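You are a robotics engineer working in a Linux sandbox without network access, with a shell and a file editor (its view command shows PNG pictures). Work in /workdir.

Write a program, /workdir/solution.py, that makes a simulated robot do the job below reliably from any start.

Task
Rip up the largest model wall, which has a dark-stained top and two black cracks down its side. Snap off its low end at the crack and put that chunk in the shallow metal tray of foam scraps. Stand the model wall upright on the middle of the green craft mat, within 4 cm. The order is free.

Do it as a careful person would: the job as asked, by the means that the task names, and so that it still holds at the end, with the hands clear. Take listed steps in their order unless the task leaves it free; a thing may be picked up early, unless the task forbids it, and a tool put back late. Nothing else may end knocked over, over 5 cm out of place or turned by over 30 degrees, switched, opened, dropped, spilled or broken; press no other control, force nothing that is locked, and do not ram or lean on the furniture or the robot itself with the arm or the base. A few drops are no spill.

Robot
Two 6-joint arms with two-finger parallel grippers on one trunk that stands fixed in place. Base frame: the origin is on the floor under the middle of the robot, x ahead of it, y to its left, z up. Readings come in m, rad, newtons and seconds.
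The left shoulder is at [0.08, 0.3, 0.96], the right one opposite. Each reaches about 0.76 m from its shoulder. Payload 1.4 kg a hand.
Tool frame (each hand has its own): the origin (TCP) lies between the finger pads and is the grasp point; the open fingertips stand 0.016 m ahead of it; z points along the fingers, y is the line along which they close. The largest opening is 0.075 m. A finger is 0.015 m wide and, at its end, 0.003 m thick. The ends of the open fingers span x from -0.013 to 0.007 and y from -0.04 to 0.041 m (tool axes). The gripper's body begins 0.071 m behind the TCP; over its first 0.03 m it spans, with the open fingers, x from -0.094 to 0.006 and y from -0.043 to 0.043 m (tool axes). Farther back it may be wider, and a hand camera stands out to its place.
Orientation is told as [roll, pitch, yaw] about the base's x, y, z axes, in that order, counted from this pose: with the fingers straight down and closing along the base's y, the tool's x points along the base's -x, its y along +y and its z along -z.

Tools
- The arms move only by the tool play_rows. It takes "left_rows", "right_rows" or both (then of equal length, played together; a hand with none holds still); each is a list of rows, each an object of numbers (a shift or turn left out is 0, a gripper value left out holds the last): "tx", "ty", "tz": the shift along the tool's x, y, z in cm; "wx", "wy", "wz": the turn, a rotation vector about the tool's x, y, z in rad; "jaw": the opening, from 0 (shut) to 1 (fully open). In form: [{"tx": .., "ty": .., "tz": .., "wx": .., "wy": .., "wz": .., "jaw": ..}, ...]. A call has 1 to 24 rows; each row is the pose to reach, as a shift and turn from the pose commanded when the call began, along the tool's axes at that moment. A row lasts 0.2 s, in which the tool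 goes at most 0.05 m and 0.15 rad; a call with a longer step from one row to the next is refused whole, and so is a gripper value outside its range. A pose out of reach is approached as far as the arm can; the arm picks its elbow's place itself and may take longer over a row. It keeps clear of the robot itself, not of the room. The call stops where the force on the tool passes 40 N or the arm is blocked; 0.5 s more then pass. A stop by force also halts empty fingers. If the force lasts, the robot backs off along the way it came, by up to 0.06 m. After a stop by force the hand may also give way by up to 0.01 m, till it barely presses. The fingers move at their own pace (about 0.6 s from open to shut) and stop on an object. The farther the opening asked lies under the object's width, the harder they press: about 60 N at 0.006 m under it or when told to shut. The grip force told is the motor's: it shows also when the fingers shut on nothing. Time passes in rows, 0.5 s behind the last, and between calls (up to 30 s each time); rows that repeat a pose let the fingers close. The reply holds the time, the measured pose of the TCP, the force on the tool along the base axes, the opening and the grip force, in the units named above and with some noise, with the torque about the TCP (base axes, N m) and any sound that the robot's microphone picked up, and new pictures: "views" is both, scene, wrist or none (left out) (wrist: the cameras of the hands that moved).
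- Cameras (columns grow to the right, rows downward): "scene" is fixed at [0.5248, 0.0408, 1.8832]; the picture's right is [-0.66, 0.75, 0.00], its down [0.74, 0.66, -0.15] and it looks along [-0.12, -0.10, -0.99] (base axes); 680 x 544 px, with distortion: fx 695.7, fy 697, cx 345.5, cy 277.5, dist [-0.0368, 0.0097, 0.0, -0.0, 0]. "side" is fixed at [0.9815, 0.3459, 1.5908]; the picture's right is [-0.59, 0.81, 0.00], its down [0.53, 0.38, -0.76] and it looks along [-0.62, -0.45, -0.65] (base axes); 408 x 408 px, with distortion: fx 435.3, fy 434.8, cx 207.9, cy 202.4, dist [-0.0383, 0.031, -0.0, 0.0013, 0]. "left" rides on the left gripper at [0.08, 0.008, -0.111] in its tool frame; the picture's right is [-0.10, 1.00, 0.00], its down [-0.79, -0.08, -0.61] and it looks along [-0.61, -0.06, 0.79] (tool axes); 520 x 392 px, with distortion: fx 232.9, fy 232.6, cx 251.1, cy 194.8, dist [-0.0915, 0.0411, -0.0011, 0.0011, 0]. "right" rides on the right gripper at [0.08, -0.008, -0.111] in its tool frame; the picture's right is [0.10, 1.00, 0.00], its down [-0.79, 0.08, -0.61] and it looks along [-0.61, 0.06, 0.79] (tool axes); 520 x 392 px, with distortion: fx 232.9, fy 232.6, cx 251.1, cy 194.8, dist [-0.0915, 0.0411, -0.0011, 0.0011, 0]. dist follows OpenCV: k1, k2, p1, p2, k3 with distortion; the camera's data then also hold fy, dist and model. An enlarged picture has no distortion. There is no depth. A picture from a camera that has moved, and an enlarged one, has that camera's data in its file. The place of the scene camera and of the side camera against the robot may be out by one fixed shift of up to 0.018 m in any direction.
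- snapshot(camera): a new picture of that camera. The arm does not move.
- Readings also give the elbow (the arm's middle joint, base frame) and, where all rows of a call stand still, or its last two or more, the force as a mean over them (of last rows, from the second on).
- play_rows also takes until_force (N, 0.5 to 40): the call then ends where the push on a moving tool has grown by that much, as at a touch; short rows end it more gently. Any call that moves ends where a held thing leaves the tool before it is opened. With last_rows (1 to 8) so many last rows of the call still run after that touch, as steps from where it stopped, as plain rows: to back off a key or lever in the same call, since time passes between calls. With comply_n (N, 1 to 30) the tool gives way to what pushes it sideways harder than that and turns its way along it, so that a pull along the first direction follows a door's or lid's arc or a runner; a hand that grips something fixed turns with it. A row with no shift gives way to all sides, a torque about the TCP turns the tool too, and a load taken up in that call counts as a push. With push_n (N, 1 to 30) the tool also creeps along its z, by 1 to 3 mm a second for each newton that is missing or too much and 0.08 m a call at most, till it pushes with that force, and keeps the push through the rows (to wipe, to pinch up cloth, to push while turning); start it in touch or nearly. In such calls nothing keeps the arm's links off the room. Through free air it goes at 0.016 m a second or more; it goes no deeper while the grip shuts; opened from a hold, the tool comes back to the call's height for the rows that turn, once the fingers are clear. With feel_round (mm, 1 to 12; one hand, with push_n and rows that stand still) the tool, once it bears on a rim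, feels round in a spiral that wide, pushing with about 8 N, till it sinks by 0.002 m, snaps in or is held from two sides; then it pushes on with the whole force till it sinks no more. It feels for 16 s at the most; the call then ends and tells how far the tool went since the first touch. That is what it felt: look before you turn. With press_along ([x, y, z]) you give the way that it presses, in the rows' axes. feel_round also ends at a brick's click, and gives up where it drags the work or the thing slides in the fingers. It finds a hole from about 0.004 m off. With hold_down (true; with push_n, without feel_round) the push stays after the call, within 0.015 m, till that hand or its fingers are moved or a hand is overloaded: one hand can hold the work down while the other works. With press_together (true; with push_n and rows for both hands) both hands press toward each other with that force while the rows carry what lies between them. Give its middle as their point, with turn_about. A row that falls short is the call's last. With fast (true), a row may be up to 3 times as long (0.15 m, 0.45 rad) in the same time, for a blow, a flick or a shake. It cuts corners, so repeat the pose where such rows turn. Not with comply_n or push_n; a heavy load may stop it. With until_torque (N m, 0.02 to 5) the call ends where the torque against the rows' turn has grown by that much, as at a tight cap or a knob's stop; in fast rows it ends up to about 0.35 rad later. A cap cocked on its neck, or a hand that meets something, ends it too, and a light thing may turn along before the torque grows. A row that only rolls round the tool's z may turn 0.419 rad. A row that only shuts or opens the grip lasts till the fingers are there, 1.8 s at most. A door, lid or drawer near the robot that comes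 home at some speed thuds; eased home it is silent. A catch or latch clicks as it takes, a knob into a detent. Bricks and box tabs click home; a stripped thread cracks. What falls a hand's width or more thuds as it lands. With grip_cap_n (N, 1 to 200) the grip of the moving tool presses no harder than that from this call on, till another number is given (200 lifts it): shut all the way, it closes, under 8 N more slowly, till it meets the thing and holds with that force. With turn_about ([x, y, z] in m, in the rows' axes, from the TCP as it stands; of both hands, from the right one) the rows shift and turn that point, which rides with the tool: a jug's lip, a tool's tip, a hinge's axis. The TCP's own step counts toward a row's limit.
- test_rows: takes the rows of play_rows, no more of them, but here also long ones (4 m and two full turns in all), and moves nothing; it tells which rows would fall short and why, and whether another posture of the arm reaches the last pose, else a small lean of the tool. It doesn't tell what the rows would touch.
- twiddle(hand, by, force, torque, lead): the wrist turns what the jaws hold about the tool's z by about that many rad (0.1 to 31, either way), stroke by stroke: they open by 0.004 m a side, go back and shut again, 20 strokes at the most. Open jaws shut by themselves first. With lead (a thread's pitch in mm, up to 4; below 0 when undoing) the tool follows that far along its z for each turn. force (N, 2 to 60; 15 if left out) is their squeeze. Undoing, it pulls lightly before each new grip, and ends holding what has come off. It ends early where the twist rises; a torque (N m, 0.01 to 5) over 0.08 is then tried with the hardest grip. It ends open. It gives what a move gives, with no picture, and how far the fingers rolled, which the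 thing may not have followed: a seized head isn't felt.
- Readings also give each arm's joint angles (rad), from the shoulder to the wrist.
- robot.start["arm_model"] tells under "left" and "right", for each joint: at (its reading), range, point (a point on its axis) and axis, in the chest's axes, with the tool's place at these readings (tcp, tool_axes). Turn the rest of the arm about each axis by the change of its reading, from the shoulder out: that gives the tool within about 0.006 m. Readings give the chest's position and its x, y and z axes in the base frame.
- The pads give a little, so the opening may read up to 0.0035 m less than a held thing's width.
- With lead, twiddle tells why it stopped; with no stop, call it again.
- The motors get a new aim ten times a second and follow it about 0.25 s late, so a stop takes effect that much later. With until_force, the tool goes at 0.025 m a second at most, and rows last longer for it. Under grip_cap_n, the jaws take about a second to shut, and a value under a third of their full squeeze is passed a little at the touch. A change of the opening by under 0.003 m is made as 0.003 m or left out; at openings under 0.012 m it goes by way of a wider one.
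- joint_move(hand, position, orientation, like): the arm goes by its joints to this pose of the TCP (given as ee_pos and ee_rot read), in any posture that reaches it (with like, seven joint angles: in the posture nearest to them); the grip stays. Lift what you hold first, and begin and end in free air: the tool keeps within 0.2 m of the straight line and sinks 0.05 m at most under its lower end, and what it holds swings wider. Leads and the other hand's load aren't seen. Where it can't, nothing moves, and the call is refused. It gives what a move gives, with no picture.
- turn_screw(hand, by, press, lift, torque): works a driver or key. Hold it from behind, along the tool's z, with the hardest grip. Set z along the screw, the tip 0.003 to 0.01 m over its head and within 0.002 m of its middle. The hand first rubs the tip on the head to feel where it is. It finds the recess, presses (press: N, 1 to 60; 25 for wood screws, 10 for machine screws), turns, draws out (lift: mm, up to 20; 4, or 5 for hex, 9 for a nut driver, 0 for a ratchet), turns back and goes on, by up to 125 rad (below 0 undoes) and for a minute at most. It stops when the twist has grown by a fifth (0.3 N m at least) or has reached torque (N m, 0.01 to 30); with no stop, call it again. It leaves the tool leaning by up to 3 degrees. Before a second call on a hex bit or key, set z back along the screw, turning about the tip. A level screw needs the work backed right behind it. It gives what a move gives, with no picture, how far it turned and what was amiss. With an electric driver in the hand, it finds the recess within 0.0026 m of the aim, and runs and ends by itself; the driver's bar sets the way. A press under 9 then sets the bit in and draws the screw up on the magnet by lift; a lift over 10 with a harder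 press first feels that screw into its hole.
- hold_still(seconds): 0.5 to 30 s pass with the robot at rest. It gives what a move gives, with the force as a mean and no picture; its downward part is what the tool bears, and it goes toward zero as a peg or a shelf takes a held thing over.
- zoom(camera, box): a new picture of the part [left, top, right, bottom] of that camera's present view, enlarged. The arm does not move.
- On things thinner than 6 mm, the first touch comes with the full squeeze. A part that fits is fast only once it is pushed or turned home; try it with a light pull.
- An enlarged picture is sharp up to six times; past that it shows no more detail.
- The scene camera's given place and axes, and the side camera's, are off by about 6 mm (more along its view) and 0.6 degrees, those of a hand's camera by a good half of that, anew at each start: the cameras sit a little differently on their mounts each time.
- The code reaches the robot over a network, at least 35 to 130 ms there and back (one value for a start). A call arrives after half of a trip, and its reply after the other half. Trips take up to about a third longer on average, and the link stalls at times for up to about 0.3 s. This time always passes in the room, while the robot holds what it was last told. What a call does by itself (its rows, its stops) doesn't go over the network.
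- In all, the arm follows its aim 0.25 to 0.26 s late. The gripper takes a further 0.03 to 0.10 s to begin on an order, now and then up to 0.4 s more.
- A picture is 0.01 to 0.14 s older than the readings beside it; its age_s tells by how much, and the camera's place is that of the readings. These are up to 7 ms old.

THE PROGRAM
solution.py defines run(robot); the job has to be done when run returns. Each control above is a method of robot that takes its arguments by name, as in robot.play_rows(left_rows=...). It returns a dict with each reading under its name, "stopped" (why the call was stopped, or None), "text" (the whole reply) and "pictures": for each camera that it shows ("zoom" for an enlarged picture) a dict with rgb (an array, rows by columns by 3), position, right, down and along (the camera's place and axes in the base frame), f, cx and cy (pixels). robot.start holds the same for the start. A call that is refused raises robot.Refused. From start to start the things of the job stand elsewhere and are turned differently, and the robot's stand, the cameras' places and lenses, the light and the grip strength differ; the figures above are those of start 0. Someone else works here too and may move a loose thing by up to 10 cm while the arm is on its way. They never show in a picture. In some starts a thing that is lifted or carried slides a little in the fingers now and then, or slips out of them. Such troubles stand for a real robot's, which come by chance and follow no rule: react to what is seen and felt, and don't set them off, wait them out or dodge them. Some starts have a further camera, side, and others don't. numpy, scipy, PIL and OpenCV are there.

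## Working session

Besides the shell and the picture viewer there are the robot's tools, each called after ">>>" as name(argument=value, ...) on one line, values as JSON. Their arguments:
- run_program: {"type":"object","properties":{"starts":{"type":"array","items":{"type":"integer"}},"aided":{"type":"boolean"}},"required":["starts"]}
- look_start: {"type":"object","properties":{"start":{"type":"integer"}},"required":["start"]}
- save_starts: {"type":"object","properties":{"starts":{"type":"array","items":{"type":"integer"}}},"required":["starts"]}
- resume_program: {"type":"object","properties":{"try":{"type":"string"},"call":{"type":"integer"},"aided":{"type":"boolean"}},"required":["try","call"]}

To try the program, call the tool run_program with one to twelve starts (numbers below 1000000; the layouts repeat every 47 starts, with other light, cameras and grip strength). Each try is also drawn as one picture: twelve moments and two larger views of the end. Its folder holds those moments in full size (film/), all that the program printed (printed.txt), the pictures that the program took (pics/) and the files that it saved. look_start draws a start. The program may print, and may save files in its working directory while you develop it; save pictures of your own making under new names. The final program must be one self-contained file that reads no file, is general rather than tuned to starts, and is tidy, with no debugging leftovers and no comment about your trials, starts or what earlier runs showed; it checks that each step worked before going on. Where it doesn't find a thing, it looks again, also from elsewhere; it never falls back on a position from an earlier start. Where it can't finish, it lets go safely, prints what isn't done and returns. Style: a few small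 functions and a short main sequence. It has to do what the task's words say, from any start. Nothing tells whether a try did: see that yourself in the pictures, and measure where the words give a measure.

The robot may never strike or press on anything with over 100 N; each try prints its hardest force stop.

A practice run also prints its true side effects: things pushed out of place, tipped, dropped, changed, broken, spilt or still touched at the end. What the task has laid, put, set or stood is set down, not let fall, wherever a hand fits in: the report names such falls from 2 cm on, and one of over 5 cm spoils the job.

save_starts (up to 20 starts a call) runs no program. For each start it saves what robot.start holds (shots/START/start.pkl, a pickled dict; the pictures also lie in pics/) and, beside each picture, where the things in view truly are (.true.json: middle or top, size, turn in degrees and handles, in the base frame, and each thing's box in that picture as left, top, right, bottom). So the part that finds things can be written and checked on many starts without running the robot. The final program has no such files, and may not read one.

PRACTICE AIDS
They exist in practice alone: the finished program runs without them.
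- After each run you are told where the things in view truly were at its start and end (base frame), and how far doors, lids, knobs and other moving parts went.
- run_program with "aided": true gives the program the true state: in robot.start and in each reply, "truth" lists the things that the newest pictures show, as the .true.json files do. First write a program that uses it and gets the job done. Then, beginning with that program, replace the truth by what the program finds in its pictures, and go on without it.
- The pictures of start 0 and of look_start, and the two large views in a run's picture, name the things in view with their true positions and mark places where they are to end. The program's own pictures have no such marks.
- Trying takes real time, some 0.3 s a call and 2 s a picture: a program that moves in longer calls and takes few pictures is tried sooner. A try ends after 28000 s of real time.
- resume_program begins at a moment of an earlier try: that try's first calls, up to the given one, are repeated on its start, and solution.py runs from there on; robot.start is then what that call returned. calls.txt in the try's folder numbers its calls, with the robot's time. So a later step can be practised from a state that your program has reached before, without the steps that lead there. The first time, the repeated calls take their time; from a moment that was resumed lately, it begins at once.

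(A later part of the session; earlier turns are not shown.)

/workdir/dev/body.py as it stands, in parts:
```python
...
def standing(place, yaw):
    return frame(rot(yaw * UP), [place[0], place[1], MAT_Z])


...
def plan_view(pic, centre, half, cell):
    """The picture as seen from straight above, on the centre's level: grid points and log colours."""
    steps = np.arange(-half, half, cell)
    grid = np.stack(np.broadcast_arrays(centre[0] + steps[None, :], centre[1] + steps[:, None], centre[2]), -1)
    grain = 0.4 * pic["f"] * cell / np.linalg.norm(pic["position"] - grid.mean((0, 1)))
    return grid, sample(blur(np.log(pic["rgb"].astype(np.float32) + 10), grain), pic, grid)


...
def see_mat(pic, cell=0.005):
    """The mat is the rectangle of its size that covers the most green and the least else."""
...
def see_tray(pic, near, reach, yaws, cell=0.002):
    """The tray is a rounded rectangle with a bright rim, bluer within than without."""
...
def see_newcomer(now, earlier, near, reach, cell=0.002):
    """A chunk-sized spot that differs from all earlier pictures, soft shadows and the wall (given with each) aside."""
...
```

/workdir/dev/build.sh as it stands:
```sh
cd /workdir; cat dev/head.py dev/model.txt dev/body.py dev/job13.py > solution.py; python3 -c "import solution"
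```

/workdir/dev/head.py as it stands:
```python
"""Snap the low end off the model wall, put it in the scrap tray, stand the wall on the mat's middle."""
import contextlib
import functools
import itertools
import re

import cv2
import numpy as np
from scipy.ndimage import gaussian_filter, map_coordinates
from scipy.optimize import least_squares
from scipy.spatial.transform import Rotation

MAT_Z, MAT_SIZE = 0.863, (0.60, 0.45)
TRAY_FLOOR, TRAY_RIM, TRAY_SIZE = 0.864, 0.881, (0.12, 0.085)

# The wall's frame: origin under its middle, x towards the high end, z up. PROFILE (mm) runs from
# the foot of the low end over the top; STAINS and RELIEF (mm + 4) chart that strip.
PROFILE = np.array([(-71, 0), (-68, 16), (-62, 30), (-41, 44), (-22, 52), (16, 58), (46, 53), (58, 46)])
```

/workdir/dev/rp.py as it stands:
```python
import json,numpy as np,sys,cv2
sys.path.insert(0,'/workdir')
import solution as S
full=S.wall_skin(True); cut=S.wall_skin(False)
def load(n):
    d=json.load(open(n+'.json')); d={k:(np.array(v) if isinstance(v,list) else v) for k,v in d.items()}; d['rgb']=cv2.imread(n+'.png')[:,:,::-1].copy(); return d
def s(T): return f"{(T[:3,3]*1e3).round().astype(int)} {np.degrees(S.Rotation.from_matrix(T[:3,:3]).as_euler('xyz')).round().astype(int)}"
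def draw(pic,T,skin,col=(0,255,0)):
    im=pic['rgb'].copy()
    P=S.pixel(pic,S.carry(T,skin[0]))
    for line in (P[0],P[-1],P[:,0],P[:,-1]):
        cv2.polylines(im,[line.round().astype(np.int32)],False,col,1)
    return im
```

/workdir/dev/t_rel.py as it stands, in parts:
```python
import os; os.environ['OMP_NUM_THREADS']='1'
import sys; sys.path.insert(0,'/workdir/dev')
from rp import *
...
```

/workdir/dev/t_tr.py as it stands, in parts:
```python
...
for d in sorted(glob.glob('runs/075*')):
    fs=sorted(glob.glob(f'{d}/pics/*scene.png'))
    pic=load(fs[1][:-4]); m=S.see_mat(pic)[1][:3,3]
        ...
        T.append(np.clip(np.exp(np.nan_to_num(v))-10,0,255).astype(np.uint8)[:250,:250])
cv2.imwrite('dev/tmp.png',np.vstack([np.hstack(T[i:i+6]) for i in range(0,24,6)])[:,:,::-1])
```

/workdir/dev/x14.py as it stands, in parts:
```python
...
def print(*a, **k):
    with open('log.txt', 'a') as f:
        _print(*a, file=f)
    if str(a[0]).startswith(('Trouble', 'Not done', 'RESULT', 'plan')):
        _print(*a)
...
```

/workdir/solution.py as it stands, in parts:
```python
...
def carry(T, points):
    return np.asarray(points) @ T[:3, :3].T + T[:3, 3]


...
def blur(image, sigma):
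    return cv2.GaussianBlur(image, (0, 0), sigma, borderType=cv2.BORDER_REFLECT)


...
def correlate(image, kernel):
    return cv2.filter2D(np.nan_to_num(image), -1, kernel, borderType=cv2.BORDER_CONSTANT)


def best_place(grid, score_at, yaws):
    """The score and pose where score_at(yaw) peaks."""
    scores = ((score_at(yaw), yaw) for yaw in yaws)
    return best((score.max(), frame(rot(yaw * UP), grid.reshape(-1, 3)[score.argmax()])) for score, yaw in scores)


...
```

>>> run_program(starts=[148,101,151,107,144,153])

```text
start 148: the program ran to its end; ended at 236 s after 167 calls; force stops 0; side effects: none; picture: runs/083_start148/film.png
truly, at the start (base frame, m): cracked wall end middle [0.607, -0.113, 0.88], turned -168.0 degrees; scrap tray middle [0.585, 0.242, 0.871], turned 6.0 degrees; model wall middle [0.544, -0.125, 0.895], turned -168.0 degrees; middle of the craft mat top [0.662, -0.154, 0.863], turned 90.0 degrees; dryer heat switch middle [0.581, -0.324, 0.902], slid to 0.01 (shut 0.0, open 0.02); red paint brush middle [0.459, -0.132, 0.867], turned 91.0 degrees; black paint bottle middle [0.5, 0.35, 0.909], turned 65.0 degrees; dryer speed switch middle [0.587, -0.376, 0.91], slid to 0.0 (shut 0.0, open 0.02); lid middle [0.5, 0.35, 0.953], turned 65.0 degrees; white paint bottle middle [0.508, 0.408, 0.909], turned 77.0 degrees; lid middle [0.508, 0.408, 0.953], turned 77.0 degrees; foam offcut middle [0.549, 0.248, 0.869], turned -84.0 degrees; grey paint bottle middle [0.5, 0.466, 0.909], turned 89.0 degrees; hair dryer middle [0.637, -0.369, 0.9], turned 6.0 degrees; lid middle [0.5, 0.466, 0.953], turned 89.0 degrees; foam offcut middle [0.557, 0.219, 0.869], turned -84.0 degrees
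truly, at the end (base frame, m): cracked wall end middle [0.581, 0.241, 0.881], turned 1.0 degrees; scrap tray middle [0.587, 0.242, 0.871], turned 6.0 degrees; model wall middle [0.671, -0.14, 0.895], turned 179.0 degrees; middle of the craft mat top [0.662, -0.154, 0.863], turned 90.0 degrees; lid middle [0.5, 0.35, 0.953], turned 65.0 degrees; black paint bottle middle [0.5, 0.35, 0.909], turned 65.0 degrees; white paint bottle middle [0.508, 0.408, 0.909], turned 77.0 degrees; dryer heat switch middle [0.581, -0.324, 0.902], slid to 0.01 (shut 0.0, open 0.02); dryer speed switch middle [0.587, -0.376, 0.91], slid to 0.0 (shut 0.0, open 0.02); red paint brush middle [0.459, -0.132, 0.867], turned 91.0 degrees; foam offcut middle [0.551, 0.248, 0.869], turned -84.0 degrees; foam offcut middle [0.557, 0.219, 0.869], turned -85.0 degrees; small model wall middle [0.62, 0.38, 0.889], turned -84.0 degrees; hair dryer middle [0.637, -0.369, 0.9], turned 6.0 degrees; foam offcut middle [0.628, 0.235, 0.869], turned -84.0 degrees; long palette middle [0.543, 0.084, 0.864], turned 90.0 degrees
truly, parts that move: dryer heat switch slides from 0 (shut) to 20 (open) mm: 10 at the start, 10 to 10 on the way, 10 at the end; dryer speed switch slides from 0 (shut) to 20 (open) mm: 0 at the start, 0 to 0 on the way, 0 at the end

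start 101: the program ran to its end; ended at 314 s after 216 calls; force stops 0; side effects: none; picture: runs/083_start101/film.png
truly, at the start (base frame, m): cracked wall end middle [0.607, -0.113, 0.88], turned -168.0 degrees; scrap tray middle [0.585, 0.242, 0.871], turned 6.0 degrees; model wall middle [0.544, -0.125, 0.895], turned -168.0 degrees; middle of the craft mat top [0.662, -0.154, 0.863], turned 90.0 degrees; dryer heat switch middle [0.581, -0.324, 0.902], slid to 0.01 (shut 0.0, open 0.02); red paint brush middle [0.459, -0.132, 0.867], turned 91.0 degrees; black paint bottle middle [0.5, 0.35, 0.909], turned 65.0 degrees; lid middle [0.5, 0.35, 0.953], turned 65.0 degrees; white paint bottle middle [0.508, 0.408, 0.909], turned 77.0 degrees; lid middle [0.508, 0.408, 0.953], turned 77.0 degrees; foam offcut middle [0.549, 0.248, 0.869], turned -84.0 degrees; grey paint bottle middle [0.5, 0.466, 0.909], turned 89.0 degrees; hair dryer middle [0.637, -0.369, 0.9], turned 6.0 degrees; lid middle [0.5, 0.466, 0.953], turned 89.0 degrees; foam offcut middle [0.557, 0.219, 0.869], turned -84.0 degrees; umber paint bottle middle [0.508, 0.524, 0.909], turned 101.0 degrees
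truly, at the end (base frame, m): cracked wall end middle [0.57, 0.238, 0.881], turned 9.0 degrees; scrap tray middle [0.585, 0.242, 0.871], turned 6.0 degrees; model wall middle [0.672, -0.142, 0.895], turned 179.0 degrees; middle of the craft mat top [0.662, -0.154, 0.863], turned 90.0 degrees; lid middle [0.5, 0.35, 0.953], turned 65.0 degrees; lid middle [0.508, 0.408, 0.953], turned 77.0 degrees; lid middle [0.5, 0.466, 0.953], turned 89.0 degrees; black paint bottle middle [0.5, 0.35, 0.909], turned 65.0 degrees; white paint bottle middle [0.508, 0.408, 0.909], turned 77.0 degrees; grey paint bottle middle [0.5, 0.466, 0.909], turned 89.0 degrees; lid middle [0.508, 0.524, 0.953], turned 101.0 degrees; umber paint bottle middle [0.508, 0.524, 0.909], turned 101.0 degrees; dryer heat switch middle [0.581, -0.324, 0.902], slid to 0.01 (shut 0.0, open 0.02); dryer speed switch middle [0.587, -0.376, 0.91], slid to 0.0 (shut 0.0, open 0.02); lid middle [0.5, 0.582, 0.953], turned 113.0 degrees; red paint brush middle [0.459, -0.132, 0.867], turned 91.0 degrees
truly, parts that move: dryer heat switch slides from 0 (shut) to 20 (open) mm: 10 at the start, 10 to 10 on the way, 10 at the end; dryer speed switch slides from 0 (shut) to 20 (open) mm: 0 at the start, 0 to 0 on the way, 0 at the end

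start 151: the program ran to its end; ended at 298 s after 183 calls; force stops 0; side effects: none; picture: runs/083_start151/film.png
truly, at the start (base frame, m): cracked wall end middle [0.522, -0.094, 0.88], turned 10.0 degrees; scrap tray middle [0.609, 0.253, 0.871], turned -87.0 degrees; model wall middle [0.585, -0.083, 0.895], turned 10.0 degrees; middle of the craft mat top [0.662, -0.154, 0.863], turned 90.0 degrees; dryer heat switch middle [0.581, -0.324, 0.902], slid to 0.01 (shut 0.0, open 0.02); red paint brush middle [0.459, -0.132, 0.867], turned 91.0 degrees; black paint bottle middle [0.5, 0.35, 0.909], turned 65.0 degrees; dryer speed switch middle [0.587, -0.376, 0.91], slid to 0.0 (shut 0.0, open 0.02); lid middle [0.5, 0.35, 0.953], turned 65.0 degrees; white paint bottle middle [0.508, 0.408, 0.909], turned 77.0 degrees; lid middle [0.508, 0.408, 0.953], turned 77.0 degrees; hair dryer middle [0.637, -0.369, 0.9], turned 6.0 degrees; grey paint bottle middle [0.5, 0.466, 0.909], turned 89.0 degrees; lid middle [0.5, 0.466, 0.953], turned 89.0 degrees; foam offcut middle [0.588, 0.282, 0.869], turned -177.0 degrees; craft mat middle [0.662, -0.154, 0.861], turned 90.0 degrees
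truly, at the end (base frame, m): cracked wall end middle [0.608, 0.259, 0.881], turned 46.0 degrees; scrap tray middle [0.606, 0.254, 0.871], turned -87.0 degrees; model wall middle [0.66, -0.132, 0.895], turned 177.0 degrees; middle of the craft mat top [0.662, -0.154, 0.863], turned 90.0 degrees; lid middle [0.5, 0.35, 0.953], turned 65.0 degrees; lid middle [0.508, 0.408, 0.953], turned 77.0 degrees; lid middle [0.5, 0.466, 0.953], turned 89.0 degrees; black paint bottle middle [0.5, 0.35, 0.909], turned 65.0 degrees; white paint bottle middle [0.508, 0.408, 0.909], turned 77.0 degrees; grey paint bottle middle [0.5, 0.466, 0.909], turned 89.0 degrees; lid middle [0.508, 0.524, 0.953], turned 101.0 degrees; umber paint bottle middle [0.508, 0.524, 0.909], turned 101.0 degrees; lid middle [0.5, 0.582, 0.953], turned 113.0 degrees; dryer heat switch middle [0.581, -0.324, 0.902], slid to 0.01 (shut 0.0, open 0.02); dryer speed switch middle [0.587, -0.376, 0.91], slid to 0.0 (shut 0.0, open 0.02); red paint brush middle [0.459, -0.132, 0.867], turned 91.0 degrees
truly, parts that move: dryer heat switch slides from 0 (shut) to 20 (open) mm: 10 at the start, 10 to 10 on the way, 10 at the end; dryer speed switch slides from 0 (shut) to 20 (open) mm: 0 at the start, 0 to 0 on the way, 0 at the end
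Trouble: the wall is not where it was
Trouble: the wall is not where it was
Trouble: stopped in row 7 (right hand): the held thing left the tool; the commanded pose is now the measured one

start 107: the program ran to its end; ended at 223 s after 160 calls; force stops 0; side effects: none; picture: runs/083_start107/film.png
truly, at the start (base frame, m): cracked wall end middle [0.598, -0.078, 0.88], turned -138.0 degrees; scrap tray middle [0.517, 0.207, 0.871], turned 11.0 degrees; model wall middle [0.55, -0.122, 0.895], turned -138.0 degrees; middle of the craft mat top [0.562, -0.204, 0.863], turned 90.0 degrees; black paint bottle middle [0.4, 0.3, 0.909], turned 65.0 degrees; foam offcut middle [0.48, 0.21, 0.869], turned -79.0 degrees; lid middle [0.4, 0.3, 0.953], turned 65.0 degrees; foam offcut middle [0.491, 0.182, 0.869], turned -79.0 degrees; red paint brush middle [0.359, -0.182, 0.867], turned 91.0 degrees; white paint bottle middle [0.408, 0.358, 0.909], turned 77.0 degrees; foam offcut middle [0.38, 0.082, 0.861], turned 140.0 degrees; lid middle [0.408, 0.358, 0.953], turned 77.0 degrees; dryer speed switch middle [0.487, -0.426, 0.91], slid to 0.0 (shut 0.0, open 0.02); small model wall middle [0.52, 0.33, 0.889], turned -84.0 degrees; foam offcut middle [0.558, 0.203, 0.869], turned -79.0 degrees; craft mat middle [0.562, -0.204, 0.861], turned 90.0 degrees
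truly, at the end (base frame, m): cracked wall end middle [0.509, 0.206, 0.881], turned 9.0 degrees; scrap tray middle [0.517, 0.207, 0.871], turned 11.0 degrees; model wall middle [0.557, -0.181, 0.895], turned -180.0 degrees; middle of the craft mat top [0.562, -0.204, 0.863], turned 90.0 degrees; lid middle [0.408, 0.358, 0.953], turned 77.0 degrees; lid middle [0.4, 0.416, 0.953], turned 89.0 degrees; lid middle [0.4, 0.3, 0.953], turned 65.0 degrees; white paint bottle middle [0.408, 0.358, 0.909], turned 77.0 degrees; lid middle [0.408, 0.474, 0.953], turned 101.0 degrees; grey paint bottle middle [0.4, 0.416, 0.909], turned 89.0 degrees; black paint bottle middle [0.4, 0.3, 0.909], turned 65.0 degrees; umber paint bottle middle [0.408, 0.474, 0.909], turned 101.0 degrees; lid middle [0.4, 0.532, 0.953], turned 113.0 degrees; dryer heat switch middle [0.481, -0.374, 0.902], slid to 0.01 (shut 0.0, open 0.02); dryer speed switch middle [0.487, -0.426, 0.91], slid to 0.0 (shut 0.0, open 0.02); ochre paint bottle middle [0.4, 0.532, 0.909], turned 113.0 degrees
truly, parts that move: dryer speed switch slides from 0 (shut) to 20 (open) mm: 0 at the start, 0 to 0 on the way, 0 at the end; dryer heat switch slides from 0 (shut) to 20 (open) mm: 10 at the start, 10 to 10 on the way, 10 at the end
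Trouble: stopped in row 12 (right hand): the held thing left the tool; the commanded pose is now the measured one
Trouble: stopped in row 7 (right hand): the held thing left the tool; the commanded pose is now the measured one

start 144: the program ran to its end; ended at 253 s after 184 calls; force stops 0; side effects: none; picture: runs/083_start144/film.png
truly, at the start (base frame, m): cracked wall end middle [0.448, -0.134, 0.882], turned -8.0 degrees; scrap tray middle [0.485, 0.156, 0.871], turned -179.0 degrees; model wall middle [0.512, -0.144, 0.896], turned -8.0 degrees; middle of the craft mat top [0.562, -0.254, 0.863], turned 90.0 degrees; red paint brush middle [0.359, -0.232, 0.867], turned 91.0 degrees; dryer heat switch middle [0.481, -0.424, 0.902], slid to 0.01 (shut 0.0, open 0.02); lid middle [0.4, 0.482, 0.953], turned 113.0 degrees; craft mat middle [0.562, -0.254, 0.861], turned 90.0 degrees; lid middle [0.408, 0.424, 0.953], turned 101.0 degrees; lid middle [0.4, 0.366, 0.953], turned 89.0 degrees; dryer speed switch middle [0.487, -0.476, 0.91], slid to 0.0 (shut 0.0, open 0.02); ochre paint bottle middle [0.4, 0.482, 0.909], turned 113.0 degrees; umber paint bottle middle [0.408, 0.424, 0.909], turned 101.0 degrees; grey paint bottle middle [0.4, 0.366, 0.909], turned 89.0 degrees; lid middle [0.408, 0.308, 0.953], turned 77.0 degrees; square palette middle [0.498, -0.088, 0.864], turned 90.0 degrees
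truly, at the end (base frame, m): cracked wall end middle [0.497, 0.152, 0.875], turned 5.0 degrees; scrap tray middle [0.485, 0.156, 0.871], turned -179.0 degrees; model wall middle [0.566, -0.235, 0.895], turned 180.0 degrees; middle of the craft mat top [0.562, -0.254, 0.863], turned 90.0 degrees; lid middle [0.4, 0.366, 0.953], turned 89.0 degrees; lid middle [0.408, 0.308, 0.953], turned 77.0 degrees; grey paint bottle middle [0.4, 0.366, 0.909], turned 89.0 degrees; lid middle [0.4, 0.25, 0.953], turned 65.0 degrees; white paint bottle middle [0.408, 0.308, 0.909], turned 77.0 degrees; umber paint bottle middle [0.408, 0.424, 0.909], turned 101.0 degrees; black paint bottle middle [0.4, 0.25, 0.909], turned 65.0 degrees; red paint brush middle [0.359, -0.232, 0.867], turned 91.0 degrees; dryer heat switch middle [0.481, -0.424, 0.902], slid to 0.01 (shut 0.0, open 0.02); dryer speed switch middle [0.487, -0.476, 0.91], slid to 0.0 (shut 0.0, open 0.02); small model wall middle [0.52, 0.28, 0.889], turned -84.0 degrees; brush pot middle [0.425, 0.57, 0.913], turned 90.0 degrees
truly, parts that move: dryer heat switch slides from 0 (shut) to 20 (open) mm: 10 at the start, 10 to 10 on the way, 10 at the end; dryer speed switch slides from 0 (shut) to 20 (open) mm: 0 at the start, 0 to 0 on the way, 0 at the end
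Trouble: stopped in row 7 (right hand): the held thing left the tool; the commanded pose is now the measured one

start 153: the program ran to its end; ended at 185 s after 127 calls; force stops 0; side effects: none; picture: runs/083_start153/film.png
truly, at the start (base frame, m): cracked wall end middle [0.358, -0.058, 0.88], turned 3.0 degrees; scrap tray middle [0.482, 0.19, 0.871], turned 35.0 degrees; model wall middle [0.422, -0.055, 0.895], turned 3.0 degrees; middle of the craft mat top [0.612, -0.204, 0.863], turned 90.0 degrees; red paint brush middle [0.409, -0.182, 0.867], turned 91.0 degrees; black paint bottle middle [0.45, 0.3, 0.909], turned 65.0 degrees; lid middle [0.45, 0.3, 0.953], turned 65.0 degrees; white paint bottle middle [0.458, 0.358, 0.909], turned 77.0 degrees; lid middle [0.458, 0.358, 0.953], turned 77.0 degrees; grey paint bottle middle [0.45, 0.416, 0.909], turned 89.0 degrees; foam offcut middle [0.447, 0.178, 0.869], turned -55.0 degrees; dryer speed switch middle [0.537, -0.426, 0.91], slid to 0.0 (shut 0.0, open 0.02); lid middle [0.45, 0.416, 0.953], turned 89.0 degrees; foam offcut middle [0.468, 0.157, 0.869], turned -55.0 degrees; umber paint bottle middle [0.458, 0.474, 0.909], turned 101.0 degrees; foam offcut middle [0.521, 0.204, 0.869], turned -55.0 degrees
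truly, at the end (base frame, m): cracked wall end middle [0.478, 0.184, 0.881], turned 39.0 degrees; scrap tray middle [0.482, 0.19, 0.871], turned 35.0 degrees; model wall middle [0.605, -0.193, 0.895], turned -177.0 degrees; middle of the craft mat top [0.612, -0.204, 0.863], turned 90.0 degrees; lid middle [0.458, 0.358, 0.953], turned 77.0 degrees; lid middle [0.45, 0.3, 0.953], turned 65.0 degrees; lid middle [0.45, 0.416, 0.953], turned 89.0 degrees; white paint bottle middle [0.458, 0.358, 0.909], turned 77.0 degrees; black paint bottle middle [0.45, 0.3, 0.909], turned 65.0 degrees; grey paint bottle middle [0.45, 0.416, 0.909], turned 89.0 degrees; lid middle [0.458, 0.474, 0.953], turned 101.0 degrees; umber paint bottle middle [0.458, 0.474, 0.909], turned 101.0 degrees; lid middle [0.45, 0.532, 0.953], turned 113.0 degrees; ochre paint bottle middle [0.45, 0.532, 0.909], turned 113.0 degrees; dryer heat switch middle [0.531, -0.374, 0.902], slid to 0.01 (shut 0.0, open 0.02); red paint brush middle [0.409, -0.182, 0.867], turned 91.0 degrees
truly, parts that move: dryer speed switch slides from 0 (shut) to 20 (open) mm: 0 at the start, 0 to 0 on the way, 0 at the end; dryer heat switch slides from 0 (shut) to 20 (open) mm: 10 at the start, 10 to 10 on the way, 10 at the end
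```

```bash
cd /workdir && for s in 151 101; do echo == $s; grep -v "probe\|fallen\|  t=\|cal " runs/083_start$s/log.txt | cut -c1-150 | awk '/out of reach/{n++; next} {if(n) print "   (" n " short)"; n=0; print}'; done
```

```text
== 151
mat 0.43 [ 670 -140  863] [ 0  0 98]
wall 1.00 [597 -72 863] [ 0  0 11]
plan left [180  55] -2.29 take lean -0 askew 18 put lean 0 heading 93
  left eye 0.83 [595 -72 853] [ 1  0 10]
  left eye 0.79 [596 -71 852] [ 2  0 12]
   gripped 0.0367
   carried [-3.  0. 56.]
   sink [-5 -6 -4 -7 -3 -5 -7 -6 -2 -5 -2 -1] lag 13 4.0 6.6 42.3
wall 1.00 [536 -25 863] [  0   0 -87]
tray 0.90 [620 264 881] [ 0  0 92]
  right eye 0.89 [532 -28 868] [  5   2 -85]
  right eye 0.86 [531 -28 869] [  5   3 -84]
   gripped 0.0363
  left eye 0.87 [523 -33 858] [ -4   1 -88]
  left eye 0.87 [523 -34 859] [ -5   1 -88]
  left eye 0.85 [524 -36 859] [ -5   0 -88]
  left eye 0.85 [524 -36 860] [ -5   0 -88]
   !! 129.6 ['left', 'right'] ['heard: pop']
  lifted 15 rise 3
  drawn 21 0.0359
tray 0.90 [620 264 881] [ 0  0 92]
hand [608 250 888] [-180   35 -130]
  tray eye 0.70 [612 261 869] [ 0  0 92]
   sink [-4 -5 -3 -1  0] lag 5 4.2 55.1 155.9
chunk 0.42 [655 230 863] [0 0 3]
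wall 1.00 [536 -26 863] [  0   0 -87]
plan right [ 0 55] -0.03 take lean -0 askew 0 put lean 0 heading 180
  right eye 0.68 [529 -28 870] [  2   2 -83]
Trouble: the wall is not where it was
wall 1.00 [536 -26 863] [  0   0 -87]
plan right [ 0 55] -0.53 take lean -0 askew 0 put lean 0 heading 180
  right eye 0.66 [530 -39 871] [  2  -1 -83]
Trouble: the wall is not where it was
wall 1.00 [536 -26 863] [  0   0 -87]
plan right [ 0 45] -0.72 take lean -0 askew -10 put lean 0 heading 180
  right eye 0.92 [532 -24 867] [  5   3 -85]
  right eye 0.90 [531 -24 867] [  5   3 -85]
   gripped 0.0363
   !! 245.8 ['right'] ['stopped in row 7 (right hand): the held thing left the tool; the commanded pose is now the measured one']
Trouble: stopped in row 7 (right hand): the held thing left the tool; the commanded pose is now the measured one
wall 1.00 [536 -22 863] [   0    0 -100]
plan right [ 0 45] -0.52 take lean 0 askew 0 put lean 0 heading 180
  right eye 0.93 [532 -25 867] [  4   2 -99]
  right eye 0.90 [530 -23 867] [  3   3 -99]
   gripped 0.0363
   carried [-1. -1. 42.]
   sink [-13  -3  -8  -2  -8  -1  -2   0   0] lag 5 3.8 8.8 292.3
wall 1.00 [ 674 -122  863] [  0   0 178]
== 101
mat 0.49 [ 655 -155  863] [ 0  0 98]
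wall 1.00 [ 542 -133  863] [   0    1 -168]
plan right [ 0 45] -0.02 take lean -0 askew 0 put lean 0 heading 273
  right eye 0.90 [ 552 -116  884] [   1    5 -168]
wall 1.00 [ 542 -133  863] [   0    1 -168]
  right eye 0.91 [ 553 -115  884] [   1    5 -168]
  right eye 0.90 [ 550 -114  882] [   1    5 -168]
   gripped 0.0364
   carried [ 4.  0. 56.]
   sink [-12  -4  -5  -6  -5  -5  -5  -6  -2  -1  -1  -2   0] lag 8 5.1 8.3 55.2
wall 1.00 [489 -58 863] [  0   1 -88]
plan right [ 0 45] -0.03 take lean -0 askew 0 put lean 0 heading 273
  right eye 0.85 [521 -30 872] [  8   3 -87]
wall 1.00 [489 -58 863] [  0   0 -88]
  right eye 0.75 [515 -35 873] [  5   1 -87]
  right eye 0.73 [515 -36 873] [  7   2 -87]
wall 1.00 [489 -58 863] [  0   0 -88]
plan right [ 0 55] -0.03 take lean 0 askew 0 put lean 0 heading 273
  right eye 0.86 [524 -31 870] [ 13   3 -90]
  right eye 0.74 [518 -33 871] [ 13   2 -92]
   gripped 0.0364
   carried [-0.  1. 56.]
   sink [-9 -8 -4 -4 -5 -4 -5 -6 -1  0 -1 -1] lag 5 3.9 8.1 123.3
wall 1.00 [522 -52 863] [  0   0 -87]
tray 0.81 [581 241 881] [0 0 8]
  right eye 0.83 [549 -37 879] [  6  -1 -85]
  right eye 0.80 [548 -42 878] [  7  -3 -87]
   gripped 0.0364
  left eye 0.90 [521 -46 867] [-10  -1 -90]
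  left eye 0.87 [525 -45 869] [-10  -2 -89]
  left eye 0.85 [525 -46 869] [ -9  -2 -89]
  left eye 0.85 [526 -47 869] [ -9  -3 -88]
   !! 195.9 ['left', 'right'] ['heard: pop']
  lifted 15 rise 18
  drawn 32 0.036
tray 0.74 [581 241 881] [0 0 8]
hand [563 238 888] [ 180   25 -170]
  tray eye 0.64 [585 244 875] [0 0 5]
   sink [-4 -3 -1] lag 15 7.2 54.0 220.1
chunk 0.51 [563 221 863] [0 0 3]
wall 1.00 [519 -49 863] [  0   1 -88]
plan right [ 0 55] -0.03 take lean 0 askew 0 put lean 0 heading 180
  right eye 0.82 [551 -26 874] [  8   1 -88]
  right eye 0.74 [549 -28 875] [  9   0 -90]
   gripped 0.0364
   carried [-2.  2. 39.]
   sink [-5 -5 -7 -4 -4 -1 -3 -1 -1] lag 18 4.5 8.6 264.1
wall 1.00 [ 687 -138  863] [   0    1 -180]
plan right [ 0 55] -0.73 take lean -0 askew 10 put lean 0 heading 180
  right eye 0.90 [ 701 -121  891] [  -1    5 -180]
wall 1.00 [ 687 -138  863] [   0    1 -180]
  right eye 0.91 [ 697 -123  894] [   1    4 -180]
  right eye 0.89 [ 700 -122  892] [  0   6 180]
   gripped 0.0362
   carried [ 1. -1. 23.]
   sink [-3 -2 -7 -5 -4 -5 -2 -3 -1 -1  0] lag 5 3.1 8.1 308.8
wall 1.00 [ 672 -148  863] [  0   1 180]
```

```bash
cd /workdir && ls runs/083_start151/pics/*scene.png | tr '\n' ' '; sh dev/build.sh; cat > dev/t_tr2.py <<'E'
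import sys; sys.path.insert(0,'/workdir/dev')
from rp import *
import glob
d='runs/083_start151'; fs=sorted(glob.glob(f'{d}/pics/*scene.png'))
T=[]
for f in fs[:9]:
    v=S.plan_view(load(f[:-4]),np.array([.62,.264,.875]),0.1,0.0006)[1]
    im=np.clip(np.exp(np.nan_to_num(v))-10,0,255).astype(np.uint8)[:330,:330].copy(); cv2.putText(im,f[-13:-10],(5,20),0,.7,(255,255,0)); T.append(im)
cv2.imwrite('dev/tmp.png',np.vstack([np.hstack(T[i:i+4]) for i in (0,4)])[:,:,::-1])
E
python3 dev/t_tr2.py; ls dev/t_*
```

```text
runs/083_start151/pics/000_scene.png runs/083_start151/pics/006_scene.png runs/083_start151/pics/009_scene.png runs/083_start151/pics/042_scene.png runs/083_start151/pics/043_scene.png runs/083_start151/pics/134_scene.png runs/083_start151/pics/151_scene.png runs/083_start151/pics/152_scene.png runs/083_start151/pics/161_scene.png runs/083_start151/pics/169_scene.png runs/083_start151/pics/186_scene.png runs/083_start151/pics/214_scene.png dev/t_121.py
dev/t_122.py
dev/t_123.py
dev/t_136.py
dev/t_a.py
dev/t_chunk.py
dev/t_chunk2.py
dev/t_cord.py
dev/t_dark.py
dev/t_dark2.py
dev/t_dr2.py
dev/t_dryer.py
dev/t_first.py
dev/t_first2.py
dev/t_first3.py
dev/t_head.py
dev/t_hold.py
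dev/t_k.py
dev/t_k2.py
dev/t_lean.py
dev/t_lean2.py
dev/t_mat.py
dev/t_moved.py
dev/t_off.py
dev/t_one.py
dev/t_patch.py
dev/t_plan.py
dev/t_planmove.py
dev/t_rect.py
dev/t_rel.py
dev/t_rim.py
dev/t_roll.py
dev/t_side.py
dev/t_side2.py
dev/t_side3.py
dev/t_sim.py
dev/t_sim2.py
dev/t_speed.py
dev/t_tips.py
dev/t_tips2.py
dev/t_tr.py
dev/t_tr2.py
dev/t_wait.py
dev/t_wall.py
```

View /workdir/dev/tmp.png

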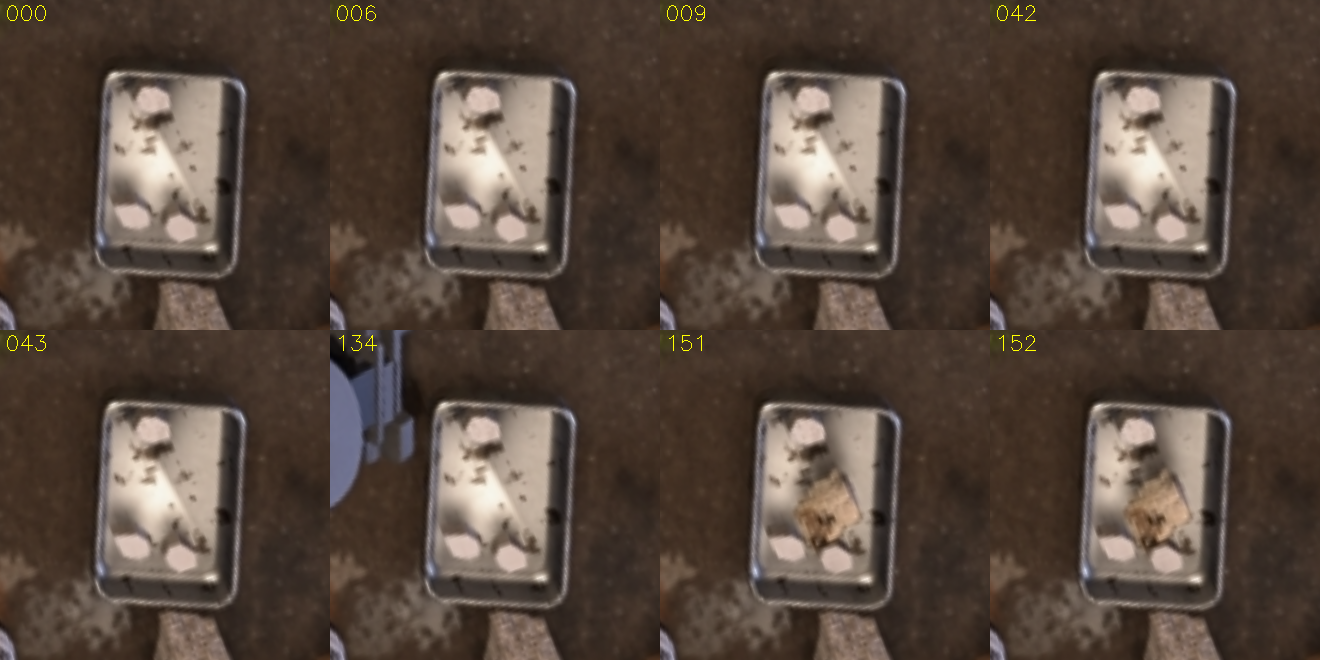

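```bash
cd /workdir && cat > dev/t_chunk3.py <<'E'
import sys; sys.path.insert(0,'/workdir/dev')
from rp import *
import glob
far=S.standing([0,0,0],0)
for d in sorted(glob.glob('runs/083*')+glob.glob('runs/075*')+glob.glob('runs/074*')+glob.glob('runs/071*')):
    fs=sorted(glob.glob(f'{d}/pics/*scene.png'))
    pic=load(fs[2][:-4]); m=S.see_mat(pic)[1][:3,3]; now=load(fs[-1][:-4])
    sc,tr=S.see_tray(now,np.r_[m[:2]+[-0.05,0.39],S.TRAY_RIM],0.2,np.radians(np.arange(0,180,4)))
    near=np.r_[tr[:2,3],S.MAT_Z+0.012]; out=[]
    old=[(load(f[:-4]),far) for f in fs[:3]]
    for reach in (0.15,0.08,0.06):
        a,T=S.see_newcomer((now,far),old,near,reach); out.append(f'{a:.2f} {((T[:2,3]-near[:2])*1e3).round().astype(int)}')
    # empty tray, nudged
    e=dict(pic,position=pic['position']+[0.003,0.002,0]); 
    for reach in (0.15,0.08,0.06): out.append('%.2f'%S.see_newcomer((e,far),old[:2],near,reach)[0])
    print(d[5:],*[o.ljust(15) for o in out[:3]],'| empty',*out[3:])
E
python3 dev/t_chunk3.py
```

```text
071_start125 0.75 [ -1 -10]  0.72 [ -1 -10]  0.70 [ -1 -10]  | empty 0.38 0.22 0.17
071_start126 0.00 [ 7 63]    0.00 [ 6 63]    0.00 [-54  26]  | empty 0.38 0.23 0.18
071_start127 0.35 [50 -9]    0.19 [-7 28]    0.16 [-20   1]  | empty 0.33 0.20 0.15
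071_start128 0.45 [-37  20]  0.30 [-21  29]  0.24 [-18  30]  | empty 0.39 0.22 0.16
071_start129 0.38 [36 25]    0.24 [35 15]    0.21 [-25   1]  | empty 0.29 0.19 0.16
071_start130 0.59 [ 16 -22]  0.49 [ 16 -19]  0.43 [ 16 -18]  | empty 0.38 0.24 0.20
071_start131 0.35 [ 46 -24]  0.30 [-2 13]    0.29 [-4  4]    | empty 0.36 0.27 0.20
071_start132 0.00 [-100   46] 0.00 [ 64 -12]  0.00 [-1 -1]    | empty 0.36 0.22 0.22
071_start133 0.54 [  5 -26]  0.43 [  5 -26]  0.36 [  4 -24]  | empty 0.36 0.23 0.17
071_start135 0.02 [  26 -142] 0.01 [-3 40]    0.01 [-3 38]    | empty 0.31 0.22 0.17
071_start136 0.59 [  6 -11]  0.56 [  6 -11]  0.55 [  6 -11]  | empty 0.38 0.23 0.21
071_start137 0.46 [-6 19]    0.40 [-6 17]    0.37 [-6 17]    | empty 0.34 0.24 0.21
074_start126 0.43 [-13  -4]  0.39 [-13  -4]  0.37 [-13  -4]  | empty 0.38 0.23 0.18
074_start132 0.37 [-43  21]  0.26 [30 -8]    0.26 [22 -7]    | empty 0.36 0.21 0.22
074_start135 0.37 [-1 30]    0.29 [-1 30]    0.25 [-4 27]    | empty 0.31 0.22 0.18
074_start137 0.33 [51  0]    0.26 [-3 21]    0.24 [-3 21]    | empty 0.34 0.24 0.21
074_start138 0.38 [-14  15]  0.34 [-13  14]  0.32 [-14  14]  | empty 0.41 0.24 0.20
074_start139 0.56 [ 32 -12]  0.41 [ 30 -11]  0.34 [25 -7]    | empty 0.33 0.18 0.17
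074_start140 0.42 [-8 15]    0.38 [-9 13]    0.36 [-10  10]  | empty 0.39 0.27 0.21
075_start141 0.64 [ -5 -11]  0.60 [ -6 -11]  0.58 [ -6 -11]  | empty 0.35 0.23 0.16
075_start142 0.69 [ 9 -6]    0.66 [ 9 -6]    0.65 [ 9 -6]    | empty 0.34 0.22 0.24
075_start143 0.46 [-36 -15]  0.34 [-20 -10]  0.32 [-20 -10]  | empty 0.35 0.23 0.20
075_start144 0.60 [  8 -23]  0.50 [  8 -19]  0.49 [ 8 -5]    | empty 0.32 0.20 0.16
075_start145 0.38 [57 13]    0.23 [ -2 -32]  0.21 [ 16 -22]  | empty 0.33 0.23 0.17
075_start146 0.40 [50 17]    0.19 [50 12]    0.22 [-14   4]  | empty 0.35 0.20 0.16
075_start147 0.45 [4 0]      0.44 [4 0]      0.43 [4 1]      | empty 0.32 0.21 0.17
075_start148 0.61 [-9  4]    0.57 [-10   4]  0.54 [-10   4]  | empty 0.35 0.19 0.14
075_start149 0.65 [-5 -9]    0.62 [-5 -9]    0.60 [-5 -9]    | empty 0.31 0.20 0.19
075_start150 0.42 [-15  11]  0.37 [-15  11]  0.34 [-15  11]  | empty 0.34 0.24 0.18
075_start151 0.64 [-17 -19]  0.54 [-10  -5]  0.52 [-10  -5]  | empty 0.40 0.27 0.21
075_start152 0.44 [-11  -5]  0.41 [-11  -5]  0.39 [-11  -5]  | empty 0.34 0.20 0.17
083_start101 0.51 [-19 -21]  0.41 [-19 -19]  0.36 [-18 -18]  | empty 0.38 0.22 0.22
083_start107 0.39 [-7  0]    0.37 [-7  0]    0.35 [-7  0]    | empty 0.33 0.22 0.24
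083_start144 0.60 [  8 -20]  0.50 [  8 -20]  0.48 [ 7 -6]    | empty 0.32 0.20 0.16
083_start148 0.43 [-6 13]    0.39 [-6 10]    0.37 [-6 10]    | empty 0.35 0.18 0.14
083_start151 0.40 [ 36 -36]  0.27 [32  0]    0.21 [26 22]    | empty 0.39 0.25 0.21
083_start153 0.62 [ -8 -14]  0.56 [ -8 -13]  0.54 [ -8 -12]  | empty 0.39 0.25 0.26
```

```bash
cd /workdir && cat > dev/t_chunk4.py <<'E'
import os; os.environ['OMP_NUM_THREADS']='1'
import sys; sys.path.insert(0,'/workdir/dev')
from rp import *
from solution import *
import glob,multiprocessing as mp
def aligned(old, view, win):
    greys = (np.nan_to_num(v.mean(-1), nan=4) * 45 for v in (view, old))
    flow = cv2.calcOpticalFlowFarneback(*greys, None, 0.5, 2, win, 3, 5, 1.1, 0)
    return cv2.remap(old, np.float32(flow + np.mgrid[:len(old), :len(old)].T), None, cv2.INTER_LINEAR,
                     borderValue=(np.nan,) * 4)
def see(now, earlier, near, reach, win, cell=0.002):
    def bare(pic, wall):
        grid, view = plan_view(pic, near, reach, cell)
        view[(np.abs(carry(np.linalg.inv(wall), grid)[..., :2]) < (0.085, 0.035)).all(-1)] = np.nan
        return grid, view
    grid, view = bare(*now)
    olds = [bare(*old)[1] for old in earlier]
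    changes = [old - view for old in olds + [aligned(old, view, win) for old in olds]]
    change = np.fmin.reduce([np.abs(c - blur(np.nan_to_num(c), 2.5)).mean(-1) for c in changes])
    change = np.clip(np.nan_to_num(change) / 0.06 - 0.7, 0, 1)
    radius = np.hypot(*np.mgrid[-28:29, -28:29]) * cell
    core, ring = radius < 0.015, np.abs(radius - 0.044) < 0.012
    nearness = np.maximum(0, 1 - np.linalg.norm(grid - near, axis=-1) / reach)
    score, spot = best_place(grid, lambda _: correlate(change, core / core.sum() - ring / ring.sum()) * nearness, [0])
    weight = change * (np.linalg.norm(grid - spot[:3, 3], axis=-1) < 0.032) + 1e-9
    return score, standing(np.average(grid.reshape(-1, 3), 0, weight.ravel()), 0)
far=S.standing([0,0,0],0)
def one(d):
    fs=sorted(glob.glob(f'{d}/pics/*scene.png'))
    pic=load(fs[2][:-4]); m=S.see_mat(pic)[1][:3,3]; now=load(fs[-1][:-4])
    sc,tr=S.see_tray(now,np.r_[m[:2]+[-0.05,0.39],S.TRAY_RIM],0.2,np.radians(np.arange(0,180,4)))
    near=np.r_[tr[:2,3],S.MAT_Z+0.012]; out=[]
    old=[(load(f[:-4]),far) for f in fs[:3]]
    for win in (21,41,61):
        a,T=see((now,far),old,near,.15,win); out.append(f'{a:.2f} {((T[:2,3]-near[:2])*1e3).round().astype(int)}')
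    e=dict(pic,position=pic['position']+[0.003,0.002,0]); 
    for win in (21,41,61): out.append('%.2f'%see((e,far),old[:2],near,.15,win)[0])
    return ' '.join([d[5:],*[o.ljust(15) for o in out[:3]],'| empty',*out[3:]])
if __name__=='__main__':
  with mp.Pool(2) as P: print(*P.map(one,sorted(glob.glob('runs/083*')+glob.glob('runs/075*')+glob.glob('runs/074*')+glob.glob('runs/071*')),1),sep='\n')
E
python3 dev/t_chunk4.py
```

```text
071_start125 0.74 [ -1 -10]  0.75 [ -1 -10]  0.75 [ -1 -10]  | empty 0.17 0.17 0.17
071_start126 0.00 [ 8 63]    0.00 [ 7 63]    0.00 [ 7 63]    | empty 0.09 0.10 0.10
071_start127 0.28 [ -9 -17]  0.28 [ -8 -18]  0.26 [ -9 -17]  | empty 0.10 0.10 0.10
071_start128 0.48 [24 33]    0.45 [26 37]    0.41 [25 36]    | empty 0.13 0.13 0.13
071_start129 0.43 [ -4 -27]  0.39 [ -3 -26]  0.37 [ -3 -26]  | empty 0.14 0.14 0.14
071_start130 0.57 [ 16 -18]  0.58 [ 16 -18]  0.59 [ 16 -19]  | empty 0.13 0.13 0.13
071_start131 0.44 [-6  5]    0.43 [-7  4]    0.42 [-6  5]    | empty 0.13 0.13 0.13
071_start132 0.00 [-103  -12] 0.00 [-100   46] 0.00 [-100   46] | empty 0.09 0.09 0.09
071_start133 0.55 [  5 -25]  0.58 [  5 -24]  0.58 [  5 -25]  | empty 0.12 0.12 0.12
071_start135 0.02 [  26 -142] 0.02 [  26 -142] 0.02 [  26 -142] | empty 0.12 0.12 0.12
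071_start136 0.52 [  6 -11]  0.59 [  6 -11]  0.60 [  6 -11]  | empty 0.07 0.07 0.07
071_start137 0.46 [-7 14]    0.46 [-8 14]    0.46 [-7 14]    | empty 0.10 0.10 0.10
074_start126 0.52 [-9 -8]    0.53 [-8 -8]    0.53 [-8 -8]    | empty 0.09 0.10 0.10
074_start132 0.43 [22 -4]    0.39 [22 -3]    0.37 [22 -4]    | empty 0.09 0.10 0.10
074_start135 0.42 [-10  15]  0.41 [-10  15]  0.38 [-9 16]    | empty 0.12 0.12 0.12
074_start137 0.40 [-5 17]    0.37 [-7 17]    0.33 [-6 18]    | empty 0.10 0.10 0.10
074_start138 0.44 [-9 14]    0.44 [-8 14]    0.42 [-9 14]    | empty 0.11 0.11 0.11
074_start139 0.55 [ 29 -14]  0.56 [ 29 -14]  0.56 [ 28 -14]  | empty 0.12 0.12 0.12
074_start140 0.41 [-8 13]    0.42 [-8 13]    0.43 [-8 13]    | empty 0.12 0.12 0.12
075_start141 0.64 [ -6 -11]  0.65 [ -6 -11]  0.65 [ -6 -11]  | empty 0.18 0.18 0.18
075_start142 0.69 [ 9 -6]    0.71 [ 9 -6]    0.70 [ 9 -6]    | empty 0.07 0.07 0.07
075_start143 0.40 [-22  -9]  0.48 [-34 -15]  0.48 [-33 -15]  | empty 0.16 0.16 0.16
075_start144 0.59 [  8 -18]  0.60 [  9 -19]  0.60 [  8 -21]  | empty 0.10 0.10 0.11
075_start145 0.29 [  5 -10]  0.27 [ 6 -9]    0.28 [  6 -11]  | empty 0.14 0.14 0.15
075_start146 0.33 [-8  0]    0.34 [-8  0]    0.33 [-8  0]    | empty 0.12 0.12 0.11
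075_start147 0.40 [5 4]      0.43 [4 0]      0.44 [4 0]      | empty 0.12 0.12 0.13
075_start148 0.62 [-9  5]    0.62 [-9  4]    0.62 [-9  4]    | empty 0.18 0.18 0.18
075_start149 0.61 [ -5 -10]  0.65 [ -5 -10]  0.66 [-5 -9]    | empty 0.09 0.09 0.09
075_start150 0.55 [-13   9]  0.51 [-13   8]  0.49 [-11  -3]  | empty 0.16 0.16 0.16
075_start151 0.58 [-17 -19]  0.62 [-17 -19]  0.64 [-17 -19]  | empty 0.10 0.11 0.11
075_start152 0.43 [-10  -5]  0.44 [-10  -5]  0.44 [-10  -5]  | empty 0.11 0.11 0.12
083_start101 0.52 [-19 -20]  0.52 [-19 -20]  0.53 [-19 -20]  | empty 0.08 0.08 0.08
083_start107 0.35 [-7  1]    0.37 [-7  0]    0.38 [-7  0]    | empty 0.10 0.10 0.10
083_start144 0.58 [  8 -19]  0.60 [  8 -19]  0.60 [  8 -19]  | empty 0.10 0.10 0.11
083_start148 0.56 [-7 10]    0.56 [-7 10]    0.55 [-7 10]    | empty 0.18 0.18 0.18
083_start151 0.32 [-3  2]    0.33 [-2 10]    0.30 [-2 13]    | empty 0.11 0.11 0.11
083_start153 0.63 [ -8 -14]  0.63 [ -8 -14]  0.63 [ -8 -14]  | empty 0.06 0.07 0.07
```

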